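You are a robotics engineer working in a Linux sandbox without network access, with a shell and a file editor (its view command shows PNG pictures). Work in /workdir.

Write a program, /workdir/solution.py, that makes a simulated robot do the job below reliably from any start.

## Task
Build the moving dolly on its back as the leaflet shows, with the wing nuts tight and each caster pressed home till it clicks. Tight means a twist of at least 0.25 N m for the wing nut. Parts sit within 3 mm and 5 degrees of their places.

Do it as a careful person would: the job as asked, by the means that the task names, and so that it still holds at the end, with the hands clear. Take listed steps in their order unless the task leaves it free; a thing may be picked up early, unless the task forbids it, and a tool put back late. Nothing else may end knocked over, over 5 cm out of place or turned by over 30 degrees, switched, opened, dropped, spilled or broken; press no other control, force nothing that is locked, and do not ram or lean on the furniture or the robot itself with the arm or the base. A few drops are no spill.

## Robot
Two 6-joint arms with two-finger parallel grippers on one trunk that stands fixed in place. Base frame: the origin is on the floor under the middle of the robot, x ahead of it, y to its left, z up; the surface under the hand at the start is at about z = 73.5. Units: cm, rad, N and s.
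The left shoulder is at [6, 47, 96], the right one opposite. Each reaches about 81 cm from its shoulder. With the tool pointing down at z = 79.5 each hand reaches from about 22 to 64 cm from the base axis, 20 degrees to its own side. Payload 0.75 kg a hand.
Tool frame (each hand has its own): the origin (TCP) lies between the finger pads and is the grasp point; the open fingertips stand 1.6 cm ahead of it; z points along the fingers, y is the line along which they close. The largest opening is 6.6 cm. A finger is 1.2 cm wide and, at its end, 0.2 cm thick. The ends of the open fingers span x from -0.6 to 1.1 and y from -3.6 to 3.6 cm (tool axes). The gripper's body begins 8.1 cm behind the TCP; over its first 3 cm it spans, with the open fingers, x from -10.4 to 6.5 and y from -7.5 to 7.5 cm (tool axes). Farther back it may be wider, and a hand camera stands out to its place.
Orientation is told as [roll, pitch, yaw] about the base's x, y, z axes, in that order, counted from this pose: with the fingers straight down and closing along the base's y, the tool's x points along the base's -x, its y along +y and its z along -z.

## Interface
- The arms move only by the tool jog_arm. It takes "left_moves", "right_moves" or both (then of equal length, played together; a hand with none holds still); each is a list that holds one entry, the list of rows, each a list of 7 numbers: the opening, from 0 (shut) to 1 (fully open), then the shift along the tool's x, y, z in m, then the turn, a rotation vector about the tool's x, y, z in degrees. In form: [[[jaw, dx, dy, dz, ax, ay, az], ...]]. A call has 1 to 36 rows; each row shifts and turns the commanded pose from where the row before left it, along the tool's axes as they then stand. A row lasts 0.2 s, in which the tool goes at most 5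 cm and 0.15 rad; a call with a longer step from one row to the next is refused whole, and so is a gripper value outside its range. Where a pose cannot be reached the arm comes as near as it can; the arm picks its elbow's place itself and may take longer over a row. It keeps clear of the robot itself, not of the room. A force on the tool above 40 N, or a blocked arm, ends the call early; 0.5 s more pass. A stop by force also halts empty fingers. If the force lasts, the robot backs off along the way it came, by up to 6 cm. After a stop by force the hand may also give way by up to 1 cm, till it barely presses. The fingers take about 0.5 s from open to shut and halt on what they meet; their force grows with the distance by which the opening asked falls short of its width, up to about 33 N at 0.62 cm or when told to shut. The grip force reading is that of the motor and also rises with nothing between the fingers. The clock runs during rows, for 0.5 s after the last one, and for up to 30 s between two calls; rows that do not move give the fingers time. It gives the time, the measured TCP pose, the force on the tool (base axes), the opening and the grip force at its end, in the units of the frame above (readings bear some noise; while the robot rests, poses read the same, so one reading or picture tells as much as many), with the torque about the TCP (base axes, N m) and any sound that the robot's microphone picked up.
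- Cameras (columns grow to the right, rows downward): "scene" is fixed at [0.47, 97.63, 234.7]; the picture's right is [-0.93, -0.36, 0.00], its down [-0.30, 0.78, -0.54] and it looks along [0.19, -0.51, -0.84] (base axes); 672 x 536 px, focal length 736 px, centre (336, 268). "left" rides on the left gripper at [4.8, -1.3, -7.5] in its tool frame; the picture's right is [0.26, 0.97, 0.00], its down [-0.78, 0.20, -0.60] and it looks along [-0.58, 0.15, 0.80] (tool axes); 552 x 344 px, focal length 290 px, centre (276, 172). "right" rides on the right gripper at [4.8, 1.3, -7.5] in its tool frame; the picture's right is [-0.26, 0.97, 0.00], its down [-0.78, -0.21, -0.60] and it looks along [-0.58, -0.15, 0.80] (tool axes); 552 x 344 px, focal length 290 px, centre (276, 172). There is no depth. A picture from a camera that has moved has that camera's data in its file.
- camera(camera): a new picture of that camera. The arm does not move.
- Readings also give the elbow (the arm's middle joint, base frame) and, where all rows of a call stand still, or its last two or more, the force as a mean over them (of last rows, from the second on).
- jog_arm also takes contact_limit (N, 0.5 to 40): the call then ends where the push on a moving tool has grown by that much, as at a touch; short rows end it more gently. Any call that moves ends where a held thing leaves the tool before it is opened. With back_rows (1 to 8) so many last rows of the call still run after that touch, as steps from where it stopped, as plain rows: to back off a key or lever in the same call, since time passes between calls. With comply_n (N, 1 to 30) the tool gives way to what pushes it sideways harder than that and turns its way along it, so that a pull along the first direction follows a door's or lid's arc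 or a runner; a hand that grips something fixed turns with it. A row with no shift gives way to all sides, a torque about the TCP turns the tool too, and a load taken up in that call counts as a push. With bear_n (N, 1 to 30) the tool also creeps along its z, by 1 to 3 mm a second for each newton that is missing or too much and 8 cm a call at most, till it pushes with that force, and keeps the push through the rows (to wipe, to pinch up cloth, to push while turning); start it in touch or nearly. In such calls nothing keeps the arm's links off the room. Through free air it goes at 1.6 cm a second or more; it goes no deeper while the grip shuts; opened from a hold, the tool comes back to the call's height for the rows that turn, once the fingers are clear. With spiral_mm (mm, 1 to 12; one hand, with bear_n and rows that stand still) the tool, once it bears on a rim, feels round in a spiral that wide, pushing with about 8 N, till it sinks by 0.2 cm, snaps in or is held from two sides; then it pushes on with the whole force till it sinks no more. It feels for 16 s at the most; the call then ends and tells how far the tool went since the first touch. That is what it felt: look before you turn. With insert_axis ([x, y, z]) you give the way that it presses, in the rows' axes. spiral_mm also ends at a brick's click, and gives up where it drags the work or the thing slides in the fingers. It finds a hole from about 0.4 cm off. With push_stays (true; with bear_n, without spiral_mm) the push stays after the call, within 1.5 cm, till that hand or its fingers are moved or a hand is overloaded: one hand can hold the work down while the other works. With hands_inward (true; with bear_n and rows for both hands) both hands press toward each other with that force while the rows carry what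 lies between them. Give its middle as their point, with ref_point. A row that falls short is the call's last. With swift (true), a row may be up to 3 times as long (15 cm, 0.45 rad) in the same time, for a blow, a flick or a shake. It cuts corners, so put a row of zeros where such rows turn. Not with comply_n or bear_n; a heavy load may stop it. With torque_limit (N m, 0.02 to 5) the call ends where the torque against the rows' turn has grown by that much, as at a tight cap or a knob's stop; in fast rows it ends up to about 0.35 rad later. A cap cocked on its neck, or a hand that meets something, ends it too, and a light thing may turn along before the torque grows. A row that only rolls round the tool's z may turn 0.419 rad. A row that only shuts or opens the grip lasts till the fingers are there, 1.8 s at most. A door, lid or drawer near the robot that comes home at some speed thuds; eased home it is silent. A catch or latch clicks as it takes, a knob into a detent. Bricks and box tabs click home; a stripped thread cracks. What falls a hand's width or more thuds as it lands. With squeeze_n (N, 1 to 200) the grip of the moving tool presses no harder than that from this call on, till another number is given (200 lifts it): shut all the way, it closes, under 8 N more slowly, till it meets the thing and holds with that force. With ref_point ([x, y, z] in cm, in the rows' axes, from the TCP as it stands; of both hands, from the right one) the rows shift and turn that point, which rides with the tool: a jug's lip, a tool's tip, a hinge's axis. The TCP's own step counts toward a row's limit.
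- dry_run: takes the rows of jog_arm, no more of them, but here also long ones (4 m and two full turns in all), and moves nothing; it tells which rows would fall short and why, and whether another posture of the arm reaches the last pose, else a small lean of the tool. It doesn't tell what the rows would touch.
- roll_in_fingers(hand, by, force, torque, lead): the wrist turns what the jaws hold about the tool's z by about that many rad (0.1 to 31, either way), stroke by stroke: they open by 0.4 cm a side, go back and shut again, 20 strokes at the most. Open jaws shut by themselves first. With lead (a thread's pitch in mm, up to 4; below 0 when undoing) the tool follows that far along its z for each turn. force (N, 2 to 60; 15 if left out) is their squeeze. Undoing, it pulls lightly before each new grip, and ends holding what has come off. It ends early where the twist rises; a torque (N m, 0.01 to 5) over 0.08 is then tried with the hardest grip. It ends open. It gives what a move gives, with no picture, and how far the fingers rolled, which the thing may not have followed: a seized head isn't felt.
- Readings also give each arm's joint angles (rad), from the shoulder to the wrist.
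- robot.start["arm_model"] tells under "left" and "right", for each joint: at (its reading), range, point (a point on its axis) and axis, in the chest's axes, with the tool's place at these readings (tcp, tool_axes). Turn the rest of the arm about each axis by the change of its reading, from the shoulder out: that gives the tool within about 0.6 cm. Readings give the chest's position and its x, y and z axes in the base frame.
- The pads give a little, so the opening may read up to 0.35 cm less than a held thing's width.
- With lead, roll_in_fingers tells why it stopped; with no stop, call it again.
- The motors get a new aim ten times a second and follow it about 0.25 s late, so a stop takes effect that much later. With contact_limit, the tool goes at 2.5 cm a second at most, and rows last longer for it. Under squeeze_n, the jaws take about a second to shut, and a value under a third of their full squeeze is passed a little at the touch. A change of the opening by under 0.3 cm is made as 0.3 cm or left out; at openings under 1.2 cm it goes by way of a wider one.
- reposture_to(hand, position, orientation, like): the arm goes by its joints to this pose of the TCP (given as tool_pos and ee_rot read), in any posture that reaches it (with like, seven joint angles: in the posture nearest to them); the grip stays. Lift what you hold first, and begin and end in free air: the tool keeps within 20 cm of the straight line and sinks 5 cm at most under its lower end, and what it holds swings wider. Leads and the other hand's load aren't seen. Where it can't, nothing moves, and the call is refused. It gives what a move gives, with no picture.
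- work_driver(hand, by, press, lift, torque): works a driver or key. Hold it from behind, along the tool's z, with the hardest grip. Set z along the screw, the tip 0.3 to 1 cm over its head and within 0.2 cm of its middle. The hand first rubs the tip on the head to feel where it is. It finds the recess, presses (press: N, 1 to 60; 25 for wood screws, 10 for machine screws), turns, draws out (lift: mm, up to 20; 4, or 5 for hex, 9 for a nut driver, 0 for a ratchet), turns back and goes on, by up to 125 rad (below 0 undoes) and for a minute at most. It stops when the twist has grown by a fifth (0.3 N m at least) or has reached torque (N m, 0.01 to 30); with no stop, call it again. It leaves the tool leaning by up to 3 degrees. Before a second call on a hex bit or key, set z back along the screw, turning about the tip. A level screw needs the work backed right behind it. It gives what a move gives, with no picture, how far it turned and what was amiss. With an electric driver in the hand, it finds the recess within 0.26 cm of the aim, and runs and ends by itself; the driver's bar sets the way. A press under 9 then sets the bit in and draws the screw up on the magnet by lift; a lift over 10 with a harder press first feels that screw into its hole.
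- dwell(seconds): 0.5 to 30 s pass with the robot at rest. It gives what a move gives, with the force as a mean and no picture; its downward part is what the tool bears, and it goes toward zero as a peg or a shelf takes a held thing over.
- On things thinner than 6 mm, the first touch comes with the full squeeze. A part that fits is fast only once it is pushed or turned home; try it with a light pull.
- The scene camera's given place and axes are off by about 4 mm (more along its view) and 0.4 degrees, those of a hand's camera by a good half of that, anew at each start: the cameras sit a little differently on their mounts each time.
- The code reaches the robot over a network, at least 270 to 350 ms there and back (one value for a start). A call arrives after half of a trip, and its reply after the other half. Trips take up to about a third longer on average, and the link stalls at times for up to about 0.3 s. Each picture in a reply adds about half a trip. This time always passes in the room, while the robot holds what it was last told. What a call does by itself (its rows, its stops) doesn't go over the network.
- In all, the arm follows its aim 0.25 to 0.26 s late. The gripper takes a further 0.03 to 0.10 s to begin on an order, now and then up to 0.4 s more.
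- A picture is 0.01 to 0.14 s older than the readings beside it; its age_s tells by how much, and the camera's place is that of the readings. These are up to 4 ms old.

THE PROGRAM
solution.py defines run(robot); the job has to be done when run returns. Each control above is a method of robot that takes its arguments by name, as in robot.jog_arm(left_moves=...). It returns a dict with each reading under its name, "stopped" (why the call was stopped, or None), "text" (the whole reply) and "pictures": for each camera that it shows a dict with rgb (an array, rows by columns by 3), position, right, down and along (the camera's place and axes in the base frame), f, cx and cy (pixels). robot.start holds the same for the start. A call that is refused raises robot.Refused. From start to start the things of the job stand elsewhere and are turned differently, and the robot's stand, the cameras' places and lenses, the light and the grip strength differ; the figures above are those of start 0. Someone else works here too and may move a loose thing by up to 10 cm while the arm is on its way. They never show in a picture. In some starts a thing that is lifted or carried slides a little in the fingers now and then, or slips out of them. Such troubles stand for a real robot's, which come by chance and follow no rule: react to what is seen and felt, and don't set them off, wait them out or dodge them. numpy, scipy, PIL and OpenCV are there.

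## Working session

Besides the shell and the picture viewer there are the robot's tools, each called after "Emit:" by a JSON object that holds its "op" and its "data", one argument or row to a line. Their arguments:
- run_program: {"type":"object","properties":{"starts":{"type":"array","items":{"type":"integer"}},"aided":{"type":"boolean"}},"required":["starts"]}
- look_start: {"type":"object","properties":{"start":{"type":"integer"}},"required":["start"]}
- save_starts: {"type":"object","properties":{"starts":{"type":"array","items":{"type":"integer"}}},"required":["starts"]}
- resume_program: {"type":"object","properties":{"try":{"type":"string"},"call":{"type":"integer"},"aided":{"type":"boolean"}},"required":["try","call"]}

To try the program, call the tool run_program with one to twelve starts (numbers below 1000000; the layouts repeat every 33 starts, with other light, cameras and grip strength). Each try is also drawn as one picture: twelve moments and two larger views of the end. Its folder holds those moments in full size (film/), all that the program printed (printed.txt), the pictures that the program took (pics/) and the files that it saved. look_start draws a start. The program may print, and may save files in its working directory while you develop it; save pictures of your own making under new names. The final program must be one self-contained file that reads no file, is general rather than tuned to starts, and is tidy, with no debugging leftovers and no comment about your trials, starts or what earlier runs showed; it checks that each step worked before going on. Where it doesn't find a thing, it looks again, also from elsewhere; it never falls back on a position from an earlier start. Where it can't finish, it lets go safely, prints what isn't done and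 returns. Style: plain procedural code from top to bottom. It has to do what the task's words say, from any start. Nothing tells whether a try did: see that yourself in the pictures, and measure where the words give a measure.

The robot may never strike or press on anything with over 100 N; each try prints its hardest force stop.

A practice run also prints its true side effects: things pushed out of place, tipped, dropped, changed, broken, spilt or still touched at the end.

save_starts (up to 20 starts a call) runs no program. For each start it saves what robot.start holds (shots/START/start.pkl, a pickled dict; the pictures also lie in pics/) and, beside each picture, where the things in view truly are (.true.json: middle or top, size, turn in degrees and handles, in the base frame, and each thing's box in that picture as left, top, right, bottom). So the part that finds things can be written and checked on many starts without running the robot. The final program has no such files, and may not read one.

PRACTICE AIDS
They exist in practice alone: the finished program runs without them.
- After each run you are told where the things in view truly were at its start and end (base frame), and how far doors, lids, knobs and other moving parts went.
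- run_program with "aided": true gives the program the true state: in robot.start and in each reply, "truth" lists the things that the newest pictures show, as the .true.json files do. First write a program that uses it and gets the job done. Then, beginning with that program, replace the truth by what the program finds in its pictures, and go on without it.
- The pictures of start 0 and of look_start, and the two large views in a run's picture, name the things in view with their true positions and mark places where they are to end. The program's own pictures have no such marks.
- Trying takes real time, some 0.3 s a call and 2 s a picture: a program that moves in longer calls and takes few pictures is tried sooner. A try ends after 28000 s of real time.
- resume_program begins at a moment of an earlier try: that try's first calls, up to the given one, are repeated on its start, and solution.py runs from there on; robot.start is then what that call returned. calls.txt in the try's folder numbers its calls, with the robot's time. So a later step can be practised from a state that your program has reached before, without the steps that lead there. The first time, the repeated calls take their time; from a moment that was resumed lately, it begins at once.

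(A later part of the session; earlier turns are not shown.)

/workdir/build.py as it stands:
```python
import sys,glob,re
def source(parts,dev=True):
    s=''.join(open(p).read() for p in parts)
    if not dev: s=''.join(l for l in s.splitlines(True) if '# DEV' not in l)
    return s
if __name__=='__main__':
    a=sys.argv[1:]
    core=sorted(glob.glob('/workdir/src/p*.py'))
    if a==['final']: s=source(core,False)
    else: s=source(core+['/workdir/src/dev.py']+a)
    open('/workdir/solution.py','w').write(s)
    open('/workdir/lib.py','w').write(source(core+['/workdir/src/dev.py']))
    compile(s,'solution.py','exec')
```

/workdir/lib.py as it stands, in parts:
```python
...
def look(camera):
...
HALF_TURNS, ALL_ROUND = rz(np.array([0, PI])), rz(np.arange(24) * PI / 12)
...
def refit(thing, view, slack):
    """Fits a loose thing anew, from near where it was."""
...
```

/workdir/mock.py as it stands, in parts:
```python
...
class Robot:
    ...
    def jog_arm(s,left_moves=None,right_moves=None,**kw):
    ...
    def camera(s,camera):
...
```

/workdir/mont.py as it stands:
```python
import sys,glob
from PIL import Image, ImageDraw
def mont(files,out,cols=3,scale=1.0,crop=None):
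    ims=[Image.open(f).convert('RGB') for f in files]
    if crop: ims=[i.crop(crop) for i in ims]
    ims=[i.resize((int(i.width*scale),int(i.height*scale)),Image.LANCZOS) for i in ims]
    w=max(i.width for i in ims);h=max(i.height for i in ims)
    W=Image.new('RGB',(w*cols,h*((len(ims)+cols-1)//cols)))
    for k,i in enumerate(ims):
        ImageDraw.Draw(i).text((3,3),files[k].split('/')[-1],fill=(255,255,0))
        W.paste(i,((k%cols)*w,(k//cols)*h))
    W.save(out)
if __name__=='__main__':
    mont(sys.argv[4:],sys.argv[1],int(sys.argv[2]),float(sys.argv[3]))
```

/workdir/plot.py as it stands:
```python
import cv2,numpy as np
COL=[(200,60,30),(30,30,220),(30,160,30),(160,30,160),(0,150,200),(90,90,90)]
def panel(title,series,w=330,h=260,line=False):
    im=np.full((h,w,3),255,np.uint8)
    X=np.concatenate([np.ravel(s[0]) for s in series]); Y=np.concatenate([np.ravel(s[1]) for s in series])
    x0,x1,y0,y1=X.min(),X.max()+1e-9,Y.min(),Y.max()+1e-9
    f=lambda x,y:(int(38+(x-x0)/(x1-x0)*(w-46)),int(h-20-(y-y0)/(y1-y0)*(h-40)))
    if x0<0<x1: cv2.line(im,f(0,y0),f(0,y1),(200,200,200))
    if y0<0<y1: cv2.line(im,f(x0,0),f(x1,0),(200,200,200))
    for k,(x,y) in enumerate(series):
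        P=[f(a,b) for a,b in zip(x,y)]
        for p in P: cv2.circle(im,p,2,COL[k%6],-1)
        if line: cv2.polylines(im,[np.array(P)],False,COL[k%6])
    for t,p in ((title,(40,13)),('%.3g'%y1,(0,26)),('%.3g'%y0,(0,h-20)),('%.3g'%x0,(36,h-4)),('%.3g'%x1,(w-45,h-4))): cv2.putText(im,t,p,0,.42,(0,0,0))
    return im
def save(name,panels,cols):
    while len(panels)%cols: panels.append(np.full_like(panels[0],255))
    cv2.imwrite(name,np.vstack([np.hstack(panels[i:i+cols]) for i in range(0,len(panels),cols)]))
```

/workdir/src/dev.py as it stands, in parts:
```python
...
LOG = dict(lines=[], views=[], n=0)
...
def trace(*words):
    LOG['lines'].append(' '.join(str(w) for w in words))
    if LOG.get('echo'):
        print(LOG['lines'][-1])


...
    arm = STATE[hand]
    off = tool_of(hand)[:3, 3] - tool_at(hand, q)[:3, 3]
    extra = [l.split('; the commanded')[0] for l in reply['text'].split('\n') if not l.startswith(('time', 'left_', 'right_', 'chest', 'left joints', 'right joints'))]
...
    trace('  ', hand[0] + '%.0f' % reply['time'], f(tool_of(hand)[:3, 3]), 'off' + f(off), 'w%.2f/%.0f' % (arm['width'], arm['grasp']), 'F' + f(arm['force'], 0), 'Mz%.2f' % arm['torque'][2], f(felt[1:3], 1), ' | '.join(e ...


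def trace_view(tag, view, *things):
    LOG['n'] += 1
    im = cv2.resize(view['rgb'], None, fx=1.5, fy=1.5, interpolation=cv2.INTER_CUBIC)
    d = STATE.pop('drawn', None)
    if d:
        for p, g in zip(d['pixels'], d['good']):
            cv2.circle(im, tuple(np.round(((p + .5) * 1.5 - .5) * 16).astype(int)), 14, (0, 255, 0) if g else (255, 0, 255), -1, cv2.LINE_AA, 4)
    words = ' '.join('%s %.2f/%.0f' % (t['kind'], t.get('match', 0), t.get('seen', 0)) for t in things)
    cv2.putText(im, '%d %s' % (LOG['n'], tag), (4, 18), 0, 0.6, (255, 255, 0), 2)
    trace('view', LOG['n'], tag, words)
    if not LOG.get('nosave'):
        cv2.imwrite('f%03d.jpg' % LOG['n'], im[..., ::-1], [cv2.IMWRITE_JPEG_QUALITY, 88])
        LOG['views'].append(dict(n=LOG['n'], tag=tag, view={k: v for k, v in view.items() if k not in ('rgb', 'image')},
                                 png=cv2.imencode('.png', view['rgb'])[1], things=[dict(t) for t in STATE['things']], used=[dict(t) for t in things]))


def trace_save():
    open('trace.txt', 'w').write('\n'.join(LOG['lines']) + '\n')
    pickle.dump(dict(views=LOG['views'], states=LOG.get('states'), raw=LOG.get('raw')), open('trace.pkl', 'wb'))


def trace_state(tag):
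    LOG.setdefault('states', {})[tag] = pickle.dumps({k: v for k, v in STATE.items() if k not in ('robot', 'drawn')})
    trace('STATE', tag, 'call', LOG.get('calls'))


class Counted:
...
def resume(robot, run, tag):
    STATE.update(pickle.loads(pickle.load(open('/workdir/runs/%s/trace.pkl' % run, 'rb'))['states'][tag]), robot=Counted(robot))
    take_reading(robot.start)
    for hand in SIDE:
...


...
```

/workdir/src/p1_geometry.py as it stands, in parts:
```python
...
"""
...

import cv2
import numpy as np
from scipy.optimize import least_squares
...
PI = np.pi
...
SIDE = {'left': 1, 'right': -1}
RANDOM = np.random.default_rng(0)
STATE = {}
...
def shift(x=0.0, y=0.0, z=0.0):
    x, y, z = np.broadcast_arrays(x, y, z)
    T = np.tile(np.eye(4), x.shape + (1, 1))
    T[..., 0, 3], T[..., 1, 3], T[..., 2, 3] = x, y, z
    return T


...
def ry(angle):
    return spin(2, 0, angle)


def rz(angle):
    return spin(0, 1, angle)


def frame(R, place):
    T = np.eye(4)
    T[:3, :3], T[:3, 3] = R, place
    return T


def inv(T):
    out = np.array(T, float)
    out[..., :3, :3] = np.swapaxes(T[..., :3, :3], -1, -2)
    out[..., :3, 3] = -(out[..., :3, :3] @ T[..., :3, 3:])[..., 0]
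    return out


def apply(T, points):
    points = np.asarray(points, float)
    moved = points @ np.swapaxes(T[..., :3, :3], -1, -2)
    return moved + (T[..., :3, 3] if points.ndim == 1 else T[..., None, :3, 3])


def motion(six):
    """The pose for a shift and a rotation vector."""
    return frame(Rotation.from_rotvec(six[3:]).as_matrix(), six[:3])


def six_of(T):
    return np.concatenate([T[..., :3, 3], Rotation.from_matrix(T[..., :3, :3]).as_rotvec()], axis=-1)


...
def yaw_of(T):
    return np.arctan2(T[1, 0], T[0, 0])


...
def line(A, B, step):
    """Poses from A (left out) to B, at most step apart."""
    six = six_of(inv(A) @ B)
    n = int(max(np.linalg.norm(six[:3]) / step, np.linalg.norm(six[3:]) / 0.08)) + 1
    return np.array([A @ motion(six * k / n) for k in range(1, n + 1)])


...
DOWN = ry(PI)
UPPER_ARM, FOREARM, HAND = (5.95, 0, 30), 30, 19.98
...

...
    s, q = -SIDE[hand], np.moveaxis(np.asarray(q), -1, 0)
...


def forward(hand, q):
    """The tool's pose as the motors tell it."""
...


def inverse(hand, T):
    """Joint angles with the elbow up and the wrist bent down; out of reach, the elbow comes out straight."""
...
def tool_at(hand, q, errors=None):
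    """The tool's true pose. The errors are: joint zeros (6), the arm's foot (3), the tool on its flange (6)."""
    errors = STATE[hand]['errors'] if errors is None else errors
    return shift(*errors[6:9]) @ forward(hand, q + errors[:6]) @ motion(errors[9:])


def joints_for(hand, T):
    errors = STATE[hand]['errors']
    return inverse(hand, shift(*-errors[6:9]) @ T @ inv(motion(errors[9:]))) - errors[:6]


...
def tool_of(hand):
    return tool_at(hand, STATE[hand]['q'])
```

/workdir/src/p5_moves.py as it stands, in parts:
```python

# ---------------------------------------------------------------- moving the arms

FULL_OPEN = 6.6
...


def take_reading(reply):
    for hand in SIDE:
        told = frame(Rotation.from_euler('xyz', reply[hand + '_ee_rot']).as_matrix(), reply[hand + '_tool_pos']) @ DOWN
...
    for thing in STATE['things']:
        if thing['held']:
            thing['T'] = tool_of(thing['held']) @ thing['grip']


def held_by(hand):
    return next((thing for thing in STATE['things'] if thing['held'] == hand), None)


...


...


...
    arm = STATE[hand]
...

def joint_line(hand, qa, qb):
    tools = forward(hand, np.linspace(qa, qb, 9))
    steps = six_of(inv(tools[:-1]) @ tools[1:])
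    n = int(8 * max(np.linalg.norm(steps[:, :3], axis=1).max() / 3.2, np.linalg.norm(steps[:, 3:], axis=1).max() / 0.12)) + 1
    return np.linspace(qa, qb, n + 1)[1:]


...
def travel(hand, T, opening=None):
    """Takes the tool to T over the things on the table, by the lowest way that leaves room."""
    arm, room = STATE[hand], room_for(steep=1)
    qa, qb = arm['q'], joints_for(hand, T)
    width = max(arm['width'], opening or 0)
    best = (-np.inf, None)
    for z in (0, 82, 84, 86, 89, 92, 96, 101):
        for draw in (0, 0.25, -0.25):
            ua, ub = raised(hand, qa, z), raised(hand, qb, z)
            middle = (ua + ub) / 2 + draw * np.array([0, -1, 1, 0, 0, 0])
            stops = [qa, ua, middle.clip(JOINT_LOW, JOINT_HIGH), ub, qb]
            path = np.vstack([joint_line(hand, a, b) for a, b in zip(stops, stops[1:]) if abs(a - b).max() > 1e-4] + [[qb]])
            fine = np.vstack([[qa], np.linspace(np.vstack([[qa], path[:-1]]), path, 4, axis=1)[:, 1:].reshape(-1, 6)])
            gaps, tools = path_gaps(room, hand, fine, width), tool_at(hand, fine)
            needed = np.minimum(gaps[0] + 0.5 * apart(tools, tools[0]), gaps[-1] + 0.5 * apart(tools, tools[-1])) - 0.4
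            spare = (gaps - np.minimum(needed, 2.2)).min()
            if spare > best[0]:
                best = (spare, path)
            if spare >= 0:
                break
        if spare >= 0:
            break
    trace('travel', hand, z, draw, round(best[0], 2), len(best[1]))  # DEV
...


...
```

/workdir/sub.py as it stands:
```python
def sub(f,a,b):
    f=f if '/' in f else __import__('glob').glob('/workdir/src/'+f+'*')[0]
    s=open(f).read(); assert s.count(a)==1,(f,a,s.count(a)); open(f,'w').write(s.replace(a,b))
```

View /workdir/v/m.png

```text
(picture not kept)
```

```bash
cd /workdir && python - <<'E'
from sub import sub
sub('p1','import cv2\n','from itertools import accumulate\n\nimport cv2\n')
sub('p1','''def forward(hand, q):
    """The tool's pose as the motors tell it."""
    s, q = -SIDE[hand], np.moveaxis(np.asarray(q), -1, 0)
    return (shift(6, 47 * SIDE[hand], 96) @ rz(s * q[0]) @ ry(q[1]) @ shift(*UPPER_ARM) @ ry(q[2]) @ shift(z=FOREARM)
            @ rz(s * q[3]) @ ry(q[4]) @ rz(s * q[5]) @ shift(z=HAND))
''','''def chain(hand, q):
    """The frames of the six links: two at the shoulder, one at the elbow, two at the wrist, and the tool's."""
    s, q = -SIDE[hand], np.moveaxis(np.asarray(q), -1, 0)
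    return list(accumulate([shift(6, 47 * SIDE[hand], 96) @ rz(s * q[0]), ry(q[1]), shift(*UPPER_ARM) @ ry(q[2]),
                            shift(z=FOREARM) @ rz(s * q[3]), ry(q[4]), rz(s * q[5]) @ shift(z=HAND)], np.matmul))


def forward(hand, q):
    """The tool's pose as the motors tell it."""
    return chain(hand, q)[-1]
''')
s=open('src/p5_moves.py').read()
tail=s[s.index('def joint_line'):]
head='''

# ---------------------------------------------------------------- moving the arms

FULL_OPEN = 6.6
WEIGHT = dict(spine=1.8, rail=2.3, nut=0.1, ring=0.3, caster=1.2)
PLAY = np.array([2.0, 5.5, 3.4, 2.6, 2.5, 2.6]) / 1000
GIVE = np.array([2.2, 2.2, 2.2, 10, 10, 10]) / 1000
SHOWS_FRICTION = np.array([False, True, True, True, True, False])


def take_reading(reply):
    for hand in SIDE:
        told = frame(Rotation.from_euler('xyz', reply[hand + '_ee_rot']).as_matrix(), reply[hand + '_tool_pos']) @ DOWN
        STATE[hand].update(q=inverse(hand, told), width=reply[hand + '_width'], grasp=reply[hand + '_grasp_force'],
                           force=np.array(reply[hand + '_force']), torque=np.array(reply[hand + '_wrist_torque']))
    for thing in STATE['things']:
        if thing['held']:
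            thing['T'] = tool_of(thing['held']) @ thing['grip']


def held_by(hand):
    return next((thing for thing in STATE['things'] if thing['held'] == hand), None)


def load_of(hand):
    return WEIGHT[held_by(hand)['kind']] if held_by(hand) else 0.0


def slack_of(hand, q):
    """How far each joint sags under gravity, and the play that friction leaves it to either side of that."""
    links, load = chain(hand, q), load_of(hand)
    elbow, wrist, tool = (((links[k] - links[0])[..., :3, 3] * links[0][..., :3, 0]).sum(-1) for k in (2, 3, 5))
    outer, sag = 0.328 * (wrist - elbow) + 0.246 * (tool - wrist), np.zeros(np.shape(q))
    sag[..., 1] = (0.447 * elbow + outer + 0.04 * load * tool) / 1000
    sag[..., 2] = (0.86 * outer + 0.04 * load * (tool - elbow)) / 1000
    return sag, PLAY + sag * [0, 0.43, 0.29, 0, 0, 0]


def felt_way(hand):
    """Where each joint stands in its play, by the motors' torques: from -1 to 1 in free air, beyond that in touch."""
    arm = STATE[hand]
    links, (sag, play) = chain(hand, arm['q']), slack_of(hand, arm['q'])
    wrist, tool, lift = links[3][:3, 3], links[5][:3, 3], [0, 0, load_of(hand)]
    torque = np.array([(T[:3, 2] * SIDE[hand] if k in (0, 3, 5) else -T[:3, 1]) @
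                       (arm['torque'] + (np.cross(wrist - T[:3, 3], arm['force']) + np.cross(tool - T[:3, 3], lift)) / 100)
                       for k, T in enumerate(links)]) + sag * [0, 29, 15, 0, 0, 0]
    friction = np.array([0.5, 0.31 + 66 * sag[1], 0.66, 0.07, 0.16, 0.08])
    way = (torque / friction).clip(-1, 1)
    return np.where(SHOWS_FRICTION | (abs(way) == 1), way + (torque - way * friction) * GIVE / play, 0)


def order_for(hand, q, way):
    sag, play = slack_of(hand, q)
    return forward(hand, q - sag + play * way)


def rest_for(hand, orders):
    """Where the joints come to rest in free air on a straight move to each of these orders."""
    q, asked = STATE[hand]['q'], inverse(hand, orders)
    sag, play = slack_of(hand, asked)
    return q.clip(asked + sag - play, asked + sag + play)


def send(hand, steps, opening=None, touching=False, **options):
    """Plays steps (shift and rotation vector in the tool's axes), then works out what the motors now aim at."""
    arm = STATE[hand]
    if opening is not None:
        arm['opening'] = float(np.clip(opening, 0, FULL_OPEN))
    for first in range(0, len(steps), 36):
        some, before = np.array(steps[first:first + 36], float), arm['q']
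        rows = np.c_[np.full(len(some), arm['opening'] / FULL_OPEN), some[:, :3] / 100, np.degrees(some[:, 3:])]
        reply = STATE['robot'].jog_arm(**{hand + '_moves': [rows.tolist()]}, **options)
        take_reading(reply)
        reply['short'] = 'out of reach' in reply['text']
        for step in some:
            arm['order'] = arm['order'] @ motion(step)
        expected = rest_for(hand, arm['order'])  # DEV
        if reply['stopped'] or reply['short']:
            break
    (sag, play), felt, moved = slack_of(hand, arm['q']), felt_way(hand), arm['q'] - before
    way = (inverse(hand, arm['order']) + sag - arm['q']) / play
    if reply['stopped'] or reply['short'] or 'bear_n' in options:
        way = felt
    elif not touching:
        trust = SHOWS_FRICTION * (1.0 if abs(moved[:5]).max() > 0.15 else 0.5)
        way = (1 - trust) * way.clip(-1, 1) + trust * felt.clip(-1, 1)
        way = np.where((abs(moved) > 0.003) & (abs(moved) < 0.15) & (way * moved > 0), np.sign(moved), way)
    arm.update(way=way, order=order_for(hand, arm['q'], way))
    trace_reply(hand, reply, expected, felt)  # DEV
    return reply


def went_through(reply):
    return not (reply['stopped'] or reply['short'])


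def drive(hand, path, opening=None, **options):
    """Runs the joints along a path, leading each by its sag and play."""
    arm = STATE[hand]
    q, way, order, steps = arm['q'], arm['way'].clip(-1, 1), arm['order'], []
    for target in path:
        way, q = np.clip(way + (target - q) / 0.0015, -1, 1), target
        six = six_of(inv(order) @ order_for(hand, q, way))
        n = int(max(np.linalg.norm(six[:3]) / 4.5, np.linalg.norm(six[3:]) / 0.14)) + 1
        poses = np.array([order @ motion(six * k / n) for k in range(n + 1)])
        steps, order = steps + list(six_of(inv(poses[:-1]) @ poses[1:])), poses[-1]
    return send(hand, steps, opening, **options)


def glide(hand, T, step=1.5, **options):
    """Takes the tool to T in a straight line; False where that is out of reach or the call was stopped."""
    path = joints_for(hand, line(tool_of(hand), T, step))
    if path[:, 2].min() < 0.3 or path[:, 4].min() < 0.12 or abs(path[:, 5]).max() > 3.04:
        return False
    return went_through(drive(hand, path, **options))


def shove(hand, by, step=0.4, **options):
    """Shifts the order by so much in the base's axes, without turning it."""
    n = int(np.linalg.norm(by) / step) + 1
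    return send(hand, [np.r_[by @ STATE[hand]['order'][:3, :3] / n, 0, 0, 0]] * n, **options)


def nudge(hand, T, point=(0, 0, 1), step=0.4, **options):
    """Brings a point of the tool to where T has it by a plain shift, which the arm follows best."""
    goal = apply(T, point)
    best = goal - apply(tool_of(hand), point)
    for spread in (0.6, 0.25, 0.1, 0.04):
        tries = np.vstack([best, best + spread * RANDOM.normal(size=(300, 3))])
        off = apply(tool_at(hand, rest_for(hand, shift(*tries.T) @ STATE[hand]['order'])), point) - goal
        best = tries[(np.linalg.norm(off * [1, 1, 0.5], axis=1) + 0.03 * np.linalg.norm(tries, axis=1)).argmin()]
    went_through(shove(hand, best, step, **options))
    off = apply(tool_of(hand), point) - goal
    trace('nudged', off)  # DEV
    return off


def settle(hand, T, point=(0, 0, 1), across=0.08, height=0.15, tries=4):
    """Nudges till the point reads close to where T has it."""
    off = apply(tool_of(hand), point) - apply(T, point)
    for _ in range(tries):
        if np.hypot(*off[:2]) < across and abs(off[2]) < height:
            break
        off = nudge(hand, T, point)
    return abs(off).max() < 0.5


def work_jaws(hand, opening, **options):
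    return send(hand, np.zeros((2, 6)), opening, **options)


def roll(hand, angle, pace=0.4, **options):
    """Turns the wrist's last joint alone; a positive angle is clockwise, seen from the arm."""
    n = int(abs(angle) / pace) + 1
    return send(hand, [np.zeros(6)] * ('opening' in options) + [[0, 0, 0, 0, 0, angle / n]] * n, **options)


'''
tail=tail.replace('''    reply = drive(hand, best[1], opening)
    return not (reply['stopped'] or reply['short'])''','''    return went_through(drive(hand, best[1], opening))''')
open('src/p5_moves.py','w').write(head+tail)
s=open('src/dev.py').read()
a=s.index('def trace_reply'); b=s.index('def trace_view')
s=s[:a]+'''def trace_reply(hand, reply, q, felt):
    arm = STATE[hand]
    off = tool_of(hand)[:3, 3] - tool_at(hand, q)[:3, 3]
    extra = [l.split('; the commanded')[0] for l in reply['text'].split('\\n') if not l.startswith(('time', 'left_', 'right_', 'chest', 'left joints', 'right joints'))]
    LOG.setdefault('raw', []).append(dict(hand=hand, expected=q, q=arm['q'], F=arm['force'], M=arm['torque'], way=arm['way'], felt=felt, held=(held_by(hand) or {}).get('kind'), t=reply['time'], stopped=reply['stopped']))
    f = lambda v, n=2: '[' + ' '.join('%.*f' % (n, x) for x in v) + ']'
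    trace('  ', hand[0] + '%.0f' % reply['time'], f(tool_of(hand)[:3, 3]), 'off' + f(off), 'w%.2f/%.0f' % (arm['width'], arm['grasp']), 'F' + f(arm['force'], 0), 'Mz%.2f' % arm['torque'][2], f(felt[1:3], 1), ' | '.join(extra))


'''+s[b:]
s=s.replace("robot=Counted(robot))\n","robot=Counted(robot))\n    take_reading(robot.start)\n    for hand in SIDE:\n        STATE[hand].update(way=felt_way(hand), order=order_for(hand, STATE[hand]['q'], felt_way(hand)))\n")
open('src/dev.py','w').write(s)
E
cat > src/x3.py <<'E'


def where(tag, thing, seat):
    trace(tag, six_of(inv(STATE['deck']['T'] @ seat) @ thing['T']).round(3).tolist())


def truth_near(thing):
    r = STATE['robot'].camera(camera='right')
    trace('      truth', [(t['centre'], t['yaw']) for t in r['truth'] if t['name'] == 'wing nut' and np.linalg.norm(np.array(t['centre'][:2]) - thing['T'][:2, 3]) < 2 or t['name'] == 'dolly deck'])


def run(robot):
    try:
        resume(robot, '011_start12', 'nut1')
        hand = 'right'
        nuts = [t for t in STATE['things'] if t['kind'] == 'nut' and t['seat'] is not None]
        nuts.sort(key=lambda t: t['T'][0, 3])
        for nut, style in zip(nuts, ('tips', 'hub')):
            trace('NUT', style)
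            seat = STATE['deck']['T'] @ nut['seat']
            nut['T'] = shift(*seat[:2, 3], seat[2, 3] + 0.78) @ rz(yaw_of(nut['T']) + (0.4 if style == 'hub' else 0))
            grasp = shift(z=1.0 if style == 'hub' else 2.0) @ rz(0 if style == 'hub' else PI / 2) @ DOWN @ shift(-0.1, 0, -1.14)
            def tool():
                tools = shift(*nut['T'][:3, 3]) @ rz(yaw_of(nut['T'])) @ HALF_TURNS @ grasp
                return tools[abs(joints_for(hand, tools)[:, 5] + 1.4).argmin()]
            travel(hand, shift(z=3) @ tool(), FULL_OPEN)
            glide(hand, shift(z=1) @ tool(), opening=5.6)
            for stroke in range(18):
                if stroke % 2 == 0:
                    refit(nut, look(hand), 0.3)
                    where('nut', nut, nut['seat'])
                    truth_near(nut)
                    turn = six_of(inv(tool_of(hand)) @ tool())[5]
                    if abs(turn) > 0.06:
                        roll(hand, turn)
                    settle(hand, tool(), across=0.12, tries=3)
                q = STATE[hand]['q']
                r = roll(hand, PI, opening=0, torque_limit=0.3, touching=True)
                trace('turned', round(STATE[hand]['q'][5] - q[5], 3))
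                if r['stopped']:
                    refit(nut, look(hand), 0.2)
                    truth_near(nut)
                    for k in range(3):
                        roll(hand, 0.06, 0.04, touching=True)
                    refit(nut, look(hand), 0.2)
                    truth_near(nut)
                roll(hand, q[5] - STATE[hand]['q'][5], opening=5.6)
                nut['T'] = shift(z=-0.05) @ nut['T']
                if r['stopped']:
                    break
            glide(hand, shift(z=3) @ tool_of(hand))
            trace_state('tight ' + style)
    finally:
        trace_save()
E
python build.py src/x3.py && cd v && cat > id7.py <<'E'
from idlib import *
STATE['things']=[]
for d in D:
    h=d['h']; W=[]
    for q,w in zip(d['q'],d['W']):
        STATE[h]=dict(q=q,force=w[:3],torque=w[3:]); W.append(felt_way(h))
    W=np.array(W); print([ (W[d['dq'][:,j]>.005,j].mean().round(2),W[d['dq'][:,j]<-.005,j].mean().round(2)) for j in range(6)])
E
python id7.py | sed 's/np.float64//g'
```

```text
[((0.0), (0.0)), ((0.9), (-1.0)), ((0.9), (-0.8)), ((0.88), (-0.82)), ((0.82), (-0.78)), ((-0.0), (0.0))]
[((0.0), (0.03)), ((0.98), (-0.89)), ((1.07), (-0.99)), ((0.8), (-0.76)), ((0.85), (-0.81)), ((0.0), (0.0))]
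[((-0.03), (0.0)), ((0.94), (-0.92)), ((0.84), (-0.8)), ((0.97), (-0.79)), ((0.68), (-0.61)), ((0.02), (0.0))]
[((0.0), (0.0)), ((0.94), (-0.93)), ((0.84), (-0.84)), ((0.64), (-0.59)), ((0.87), (-0.8)), ((0.0), (0.0))]
```

Emit:
{"op": "resume_program", "data": {
  "try": "011_start12",
  "call": 184,
  "aided": true
}}

```text
start 12: the program ran to its end; ended at 469 s after 54 calls; force stops 0; side effects: none; picture: runs/015_start12/film.png
truly, at the start (base frame, cm): dolly deck middle [47.5, 4.7, 76.1], turned -85.0 degrees; dolly spine middle [29.7, 5.8, 74.3], turned -92.0 degrees; dolly rail middle [45.4, 34.5, 75.7], turned -84.0 degrees; dolly rail middle [46.4, 44.4, 75.7], turned 84.0 degrees; bumper ring middle [32.9, -30.0, 74.2], turned -95.0 degrees; bumper ring middle [41.5, -30.5, 74.2], turned -94.0 degrees; bumper ring middle [56.6, -29.2, 74.2], turned 180.0 degrees; bumper ring middle [73.2, -36.8, 74.2], turned 93.0 degrees; wing nut middle [26.4, -18.8, 74.7], turned -98.0 degrees; stem caster middle [53.6, -46.8, 75.1], turned 80.0 degrees; wing nut middle [66.0, -29.1, 74.7], turned 41.0 degrees; stem caster middle [35.7, -48.2, 75.1], turned -87.0 degrees; wing nut middle [55.7, -20.5, 74.7], turned -37.0 degrees; stem caster middle [42.1, -21.2, 75.1], turned -5.0 degrees; wing nut middle [73.7, -29.1, 74.7], turned 58.0 degrees; stem caster middle [50.4, -28.5, 75.1], turned -83.0 degrees
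truly, at the end (base frame, cm): dolly deck middle [47.1, 4.2, 76.1], turned -87.0 degrees; dolly spine middle [47.0, 4.3, 76.1], turned 93.0 degrees; dolly rail middle [48.0, -12.4, 77.5], turned -87.0 degrees; dolly rail middle [46.2, 20.8, 77.5], turned 94.0 degrees; bumper ring middle [32.9, -30.0, 74.2], turned -95.0 degrees; bumper ring middle [41.5, -30.5, 74.2], turned -94.0 degrees; bumper ring middle [56.6, -29.2, 74.2], turned 180.0 degrees; bumper ring middle [73.2, -36.8, 74.2], turned 93.0 degrees; wing nut middle [43.9, -12.6, 79.7], turned 101.0 degrees; stem caster middle [35.7, -48.2, 75.1], turned -87.0 degrees; wing nut middle [52.3, -12.1, 80.0], turned 21.0 degrees; stem caster middle [42.1, -21.2, 75.1], turned -5.0 degrees; wing nut middle [73.7, -29.1, 74.7], turned 58.0 degrees; stem caster middle [50.4, -28.5, 75.1], turned -83.0 degrees; caster stand middle [47.5, -38.0, 75.2], turned -90.0 degrees; leaflet middle [75.5, 16.4, 86.8], turned -95.0 degrees
```

```bash
cd /workdir && grep -vE "^(moved|travel)" runs/015_start12/trace.txt | cut -c1-230; python mont.py v/m.png 3 0.8 $(ls runs/015_start12/f0*.jpg | head -9)
```

```text
NUT tips
   r386 [44.18 -12.74 85.00] off[0.02 -0.18 -0.17] w6.58/0 F[1 1 -3] Mz-0.05 [-0.9 -1.1] 
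   r387 [44.25 -12.61 83.06] off[0.08 0.05 0.20] w5.58/0 F[-1 -2 2] Mz-0.01 [1.0 0.8] 
view 1 refit nut 0.78/93
nut [0.053, -0.078, 0.778, 0.003, -0.003, -1.535]
      truth [([47.3, 4.5, 76.1], -86.0), ([44.3, -12.4, 80.0], 111.0)]
   r390 [44.28 -12.56 81.93] off[0.23 0.09 0.28] w5.58/0 F[2 1 3] Mz-0.02 [1.0 1.1] 
nudged [0.18 0.05 0.07]
   r391 [44.07 -12.59 81.76] off[-0.00 0.00 0.00] w5.58/0 F[3 3 1] Mz0.02 [0.4 1.0] 
nudged [-0.03  0.02 -0.1 ]
   r394 [44.28 -12.57 81.65] off[0.35 0.23 0.00] w4.08/33 F[7 6 -0] Mz0.02 [0.1 1.3] 
turned 3.134
   r397 [43.94 -12.66 81.47] off[0.08 0.07 -0.00] w5.58/0 F[3 2 1] Mz0.01 [0.4 1.0] 
   r400 [43.97 -12.65 81.42] off[0.16 0.05 0.00] w4.08/33 F[6 4 -0] Mz0.04 [0.1 1.2] 
turned 3.121
   r404 [43.90 -12.69 81.39] off[0.02 -0.03 0.00] w5.58/0 F[5 4 1] Mz0.03 [0.2 1.1] 
view 2 refit nut 0.75/90
nut [0.562, -0.075, 0.685, 0.004, -0.003, -1.524]
      truth [([47.1, 4.3, 76.1], -87.0), ([43.8, -12.5, 79.8], 112.0)]
   r406 [43.56 -12.60 81.75] off[0.02 0.01 -0.00] w5.58/0 F[-2 -2 -3] Mz0.03 [-0.3 -1.0] 
nudged [-0.07  0.16 -0.02]
   r407 [43.57 -12.59 81.80] off[-0.07 0.19 -0.00] w5.58/0 F[6 4 -4] Mz0.03 [-0.9 0.4] 
nudged [-0.06  0.17  0.03]
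   r408 [43.54 -12.66 81.85] off[-0.08 0.09 0.00] w5.58/0 F[2 3 -5] Mz-0.02 [-1.1 -0.8] 
nudged [-0.09  0.1   0.08]
   r411 [43.52 -12.78 81.88] off[0.05 0.04 -0.00] w4.08/33 F[5 5 -2] Mz0.00 [-0.3 1.0] 
turned 3.124
   r415 [43.70 -12.74 82.05] off[-0.01 -0.01 0.00] w5.58/0 F[-2 -1 -3] Mz-0.04 [-0.5 -1.1] 
   r418 [43.80 -12.99 82.23] off[0.09 -0.13 0.00] w0.00/26 F[6 6 -2] Mz-0.02 [-0.8 0.5] 
turned 3.134
   r422 [43.94 -12.74 82.49] off[0.05 -0.06 0.00] w5.60/0 F[5 4 -1] Mz-0.01 [-0.2 0.8] 
view 3 refit nut 0.56/87
nut [1.208, -0.33, 0.61, 0.003, -0.004, -1.57]
      truth [([46.7, 4.3, 76.1], -88.0), ([43.2, -12.5, 79.8], -81.0)]
   r425 [42.82 -13.10 81.00] off[-0.06 -0.32 -0.63] w5.60/0 F[8 8 -2] Mz0.04 [-0.9 1.1] 
nudged [-0.12 -0.38 -0.69]
   r426 [42.75 -12.78 81.50] off[-0.14 -0.13 -0.22] w5.60/0 F[-1 -1 -4] Mz0.06 [-0.7 -1.1] 
nudged [-0.19 -0.06 -0.19]
   r428 [42.92 -12.65 81.80] off[-0.04 0.04 0.00] w5.60/0 F[-2 -2 -4] Mz0.02 [-0.6 -1.2] 
nudged [-0.03  0.07  0.11]
   r430 [42.95 -12.72 81.90] off[0.04 0.03 -0.00] w4.04/32 F[-1 -1 -0] Mz0.06 [0.5 0.2] 
turned 3.125
   r433 [43.09 -12.64 81.95] off[0.00 -0.00 0.00] w5.56/0 F[-0 -0 -2] Mz0.01 [-0.3 -0.8] 
   r435 [43.37 -12.39 82.56] off[0.22 0.12 0.10] w0.00/25 F[1 0 0] Mz-0.04 [0.4 0.4] stopped in row 4 (right hand): the held thing left the tool
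turned 0.769
view 4 refit nut 0.18/43
      truth [([46.5, 3.7, 76.1], -88.0), ([42.9, -13.0, 79.7], 100.0)]
   r437 [43.34 -12.39 82.51] off[-0.01 0.03 -0.00] w0.00/26 F[-0 -1 -0] Mz0.07 [0.4 0.1] 
   r439 [43.32 -12.45 82.51] off[0.00 0.00 -0.00] w0.00/26 F[-2 -2 1] Mz0.07 [0.7 0.0] 
   r440 [43.31 -12.39 82.52] off[-0.00 0.05 -0.00] w0.00/26 F[2 2 0] Mz0.06 [0.3 0.8] 
view 5 refit nut 0.19/49
      truth [([46.5, 3.7, 76.1], -88.0), ([42.9, -13.0, 79.7], 100.0)]
   r443 [43.28 -12.36 82.52] off[0.00 -0.00 0.00] w5.56/0 F[1 1 -0] Mz0.00 [0.2 0.3] 
   r444 [43.47 -12.14 85.39] off[0.04 0.04 -0.44] w5.56/0 F[0 1 -5] Mz0.07 [-1.0 -1.1] 
STATE tight tips call 37
NUT hub
   r449 [52.60 -11.98 84.27] off[-0.09 -0.04 0.42] w6.56/0 F[-13 -9 -0] Mz0.03 [1.0 -0.3] 
   r450 [52.67 -11.87 82.07] off[0.04 0.13 0.43] w5.56/0 F[1 2 2] Mz-0.01 [0.9 0.9] 
view 6 refit nut 0.12/97
nut [0.0, -0.0, 0.78, 0.0, 0.0, -0.604]
      truth [([46.5, 3.7, 76.1], -88.0), ([51.3, -12.7, 80.0], 62.0)]
   r453 [52.68 -11.87 80.66] off[0.10 0.21 0.47] w5.56/0 F[-3 -2 2] Mz0.03 [1.0 0.6] 
nudged [-0.02  0.08 -0.2 ]
   r455 [52.84 -11.89 80.76] off[0.06 0.06 -0.00] w5.56/0 F[-11 -8 1] Mz-0.02 [1.0 0.0] 
nudged [ 0.13  0.06 -0.1 ]
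   r456 [52.74 -11.96 81.05] off[-0.07 -0.08 0.00] w5.56/0 F[-10 -7 -2] Mz-0.01 [0.3 -0.9] 
nudged [ 0.03 -0.02  0.19]
   r459 [53.68 -13.53 81.33] off[0.85 -1.66 0.00] w0.28/33 F[-6 -3 -3] Mz-0.15 [-0.5 -1.1] stopped in row 6 (right hand): the torque grew by the amount asked
turned 1.661
view 7 refit nut 0.11/93
      truth [([47.1, 4.2, 76.1], -87.0), ([52.2, -12.1, 80.0], -38.0)]
   r461 [53.68 -13.55 81.32] off[-0.04 -0.03 -0.07] w0.28/33 F[10 6 3] Mz0.08 [0.9 1.3] 
   r462 [53.65 -13.59 81.30] off[-0.03 -0.02 0.00] w0.28/33 F[8 6 5] Mz0.19 [1.2 1.6] 
   r464 [53.59 -13.68 81.32] off[-0.13 -0.09 -0.10] w0.30/33 F[-6 -5 2] Mz0.15 [1.1 1.1] 
view 8 refit nut 0.13/91
      truth [([47.1, 4.2, 76.1], -87.0), ([52.3, -12.1, 79.9], -44.0)]
   r468 [53.42 -13.44 81.15] off[-0.28 -0.04 -0.33] w5.60/0 F[-9 -6 -2] Mz-0.04 [0.3 -0.9] 
   r469 [53.31 -13.58 83.62] off[-0.11 -0.08 -0.62] w5.60/0 F[2 0 -4] Mz-0.01 [-1.0 -1.1] 
STATE tight hub call 54
```

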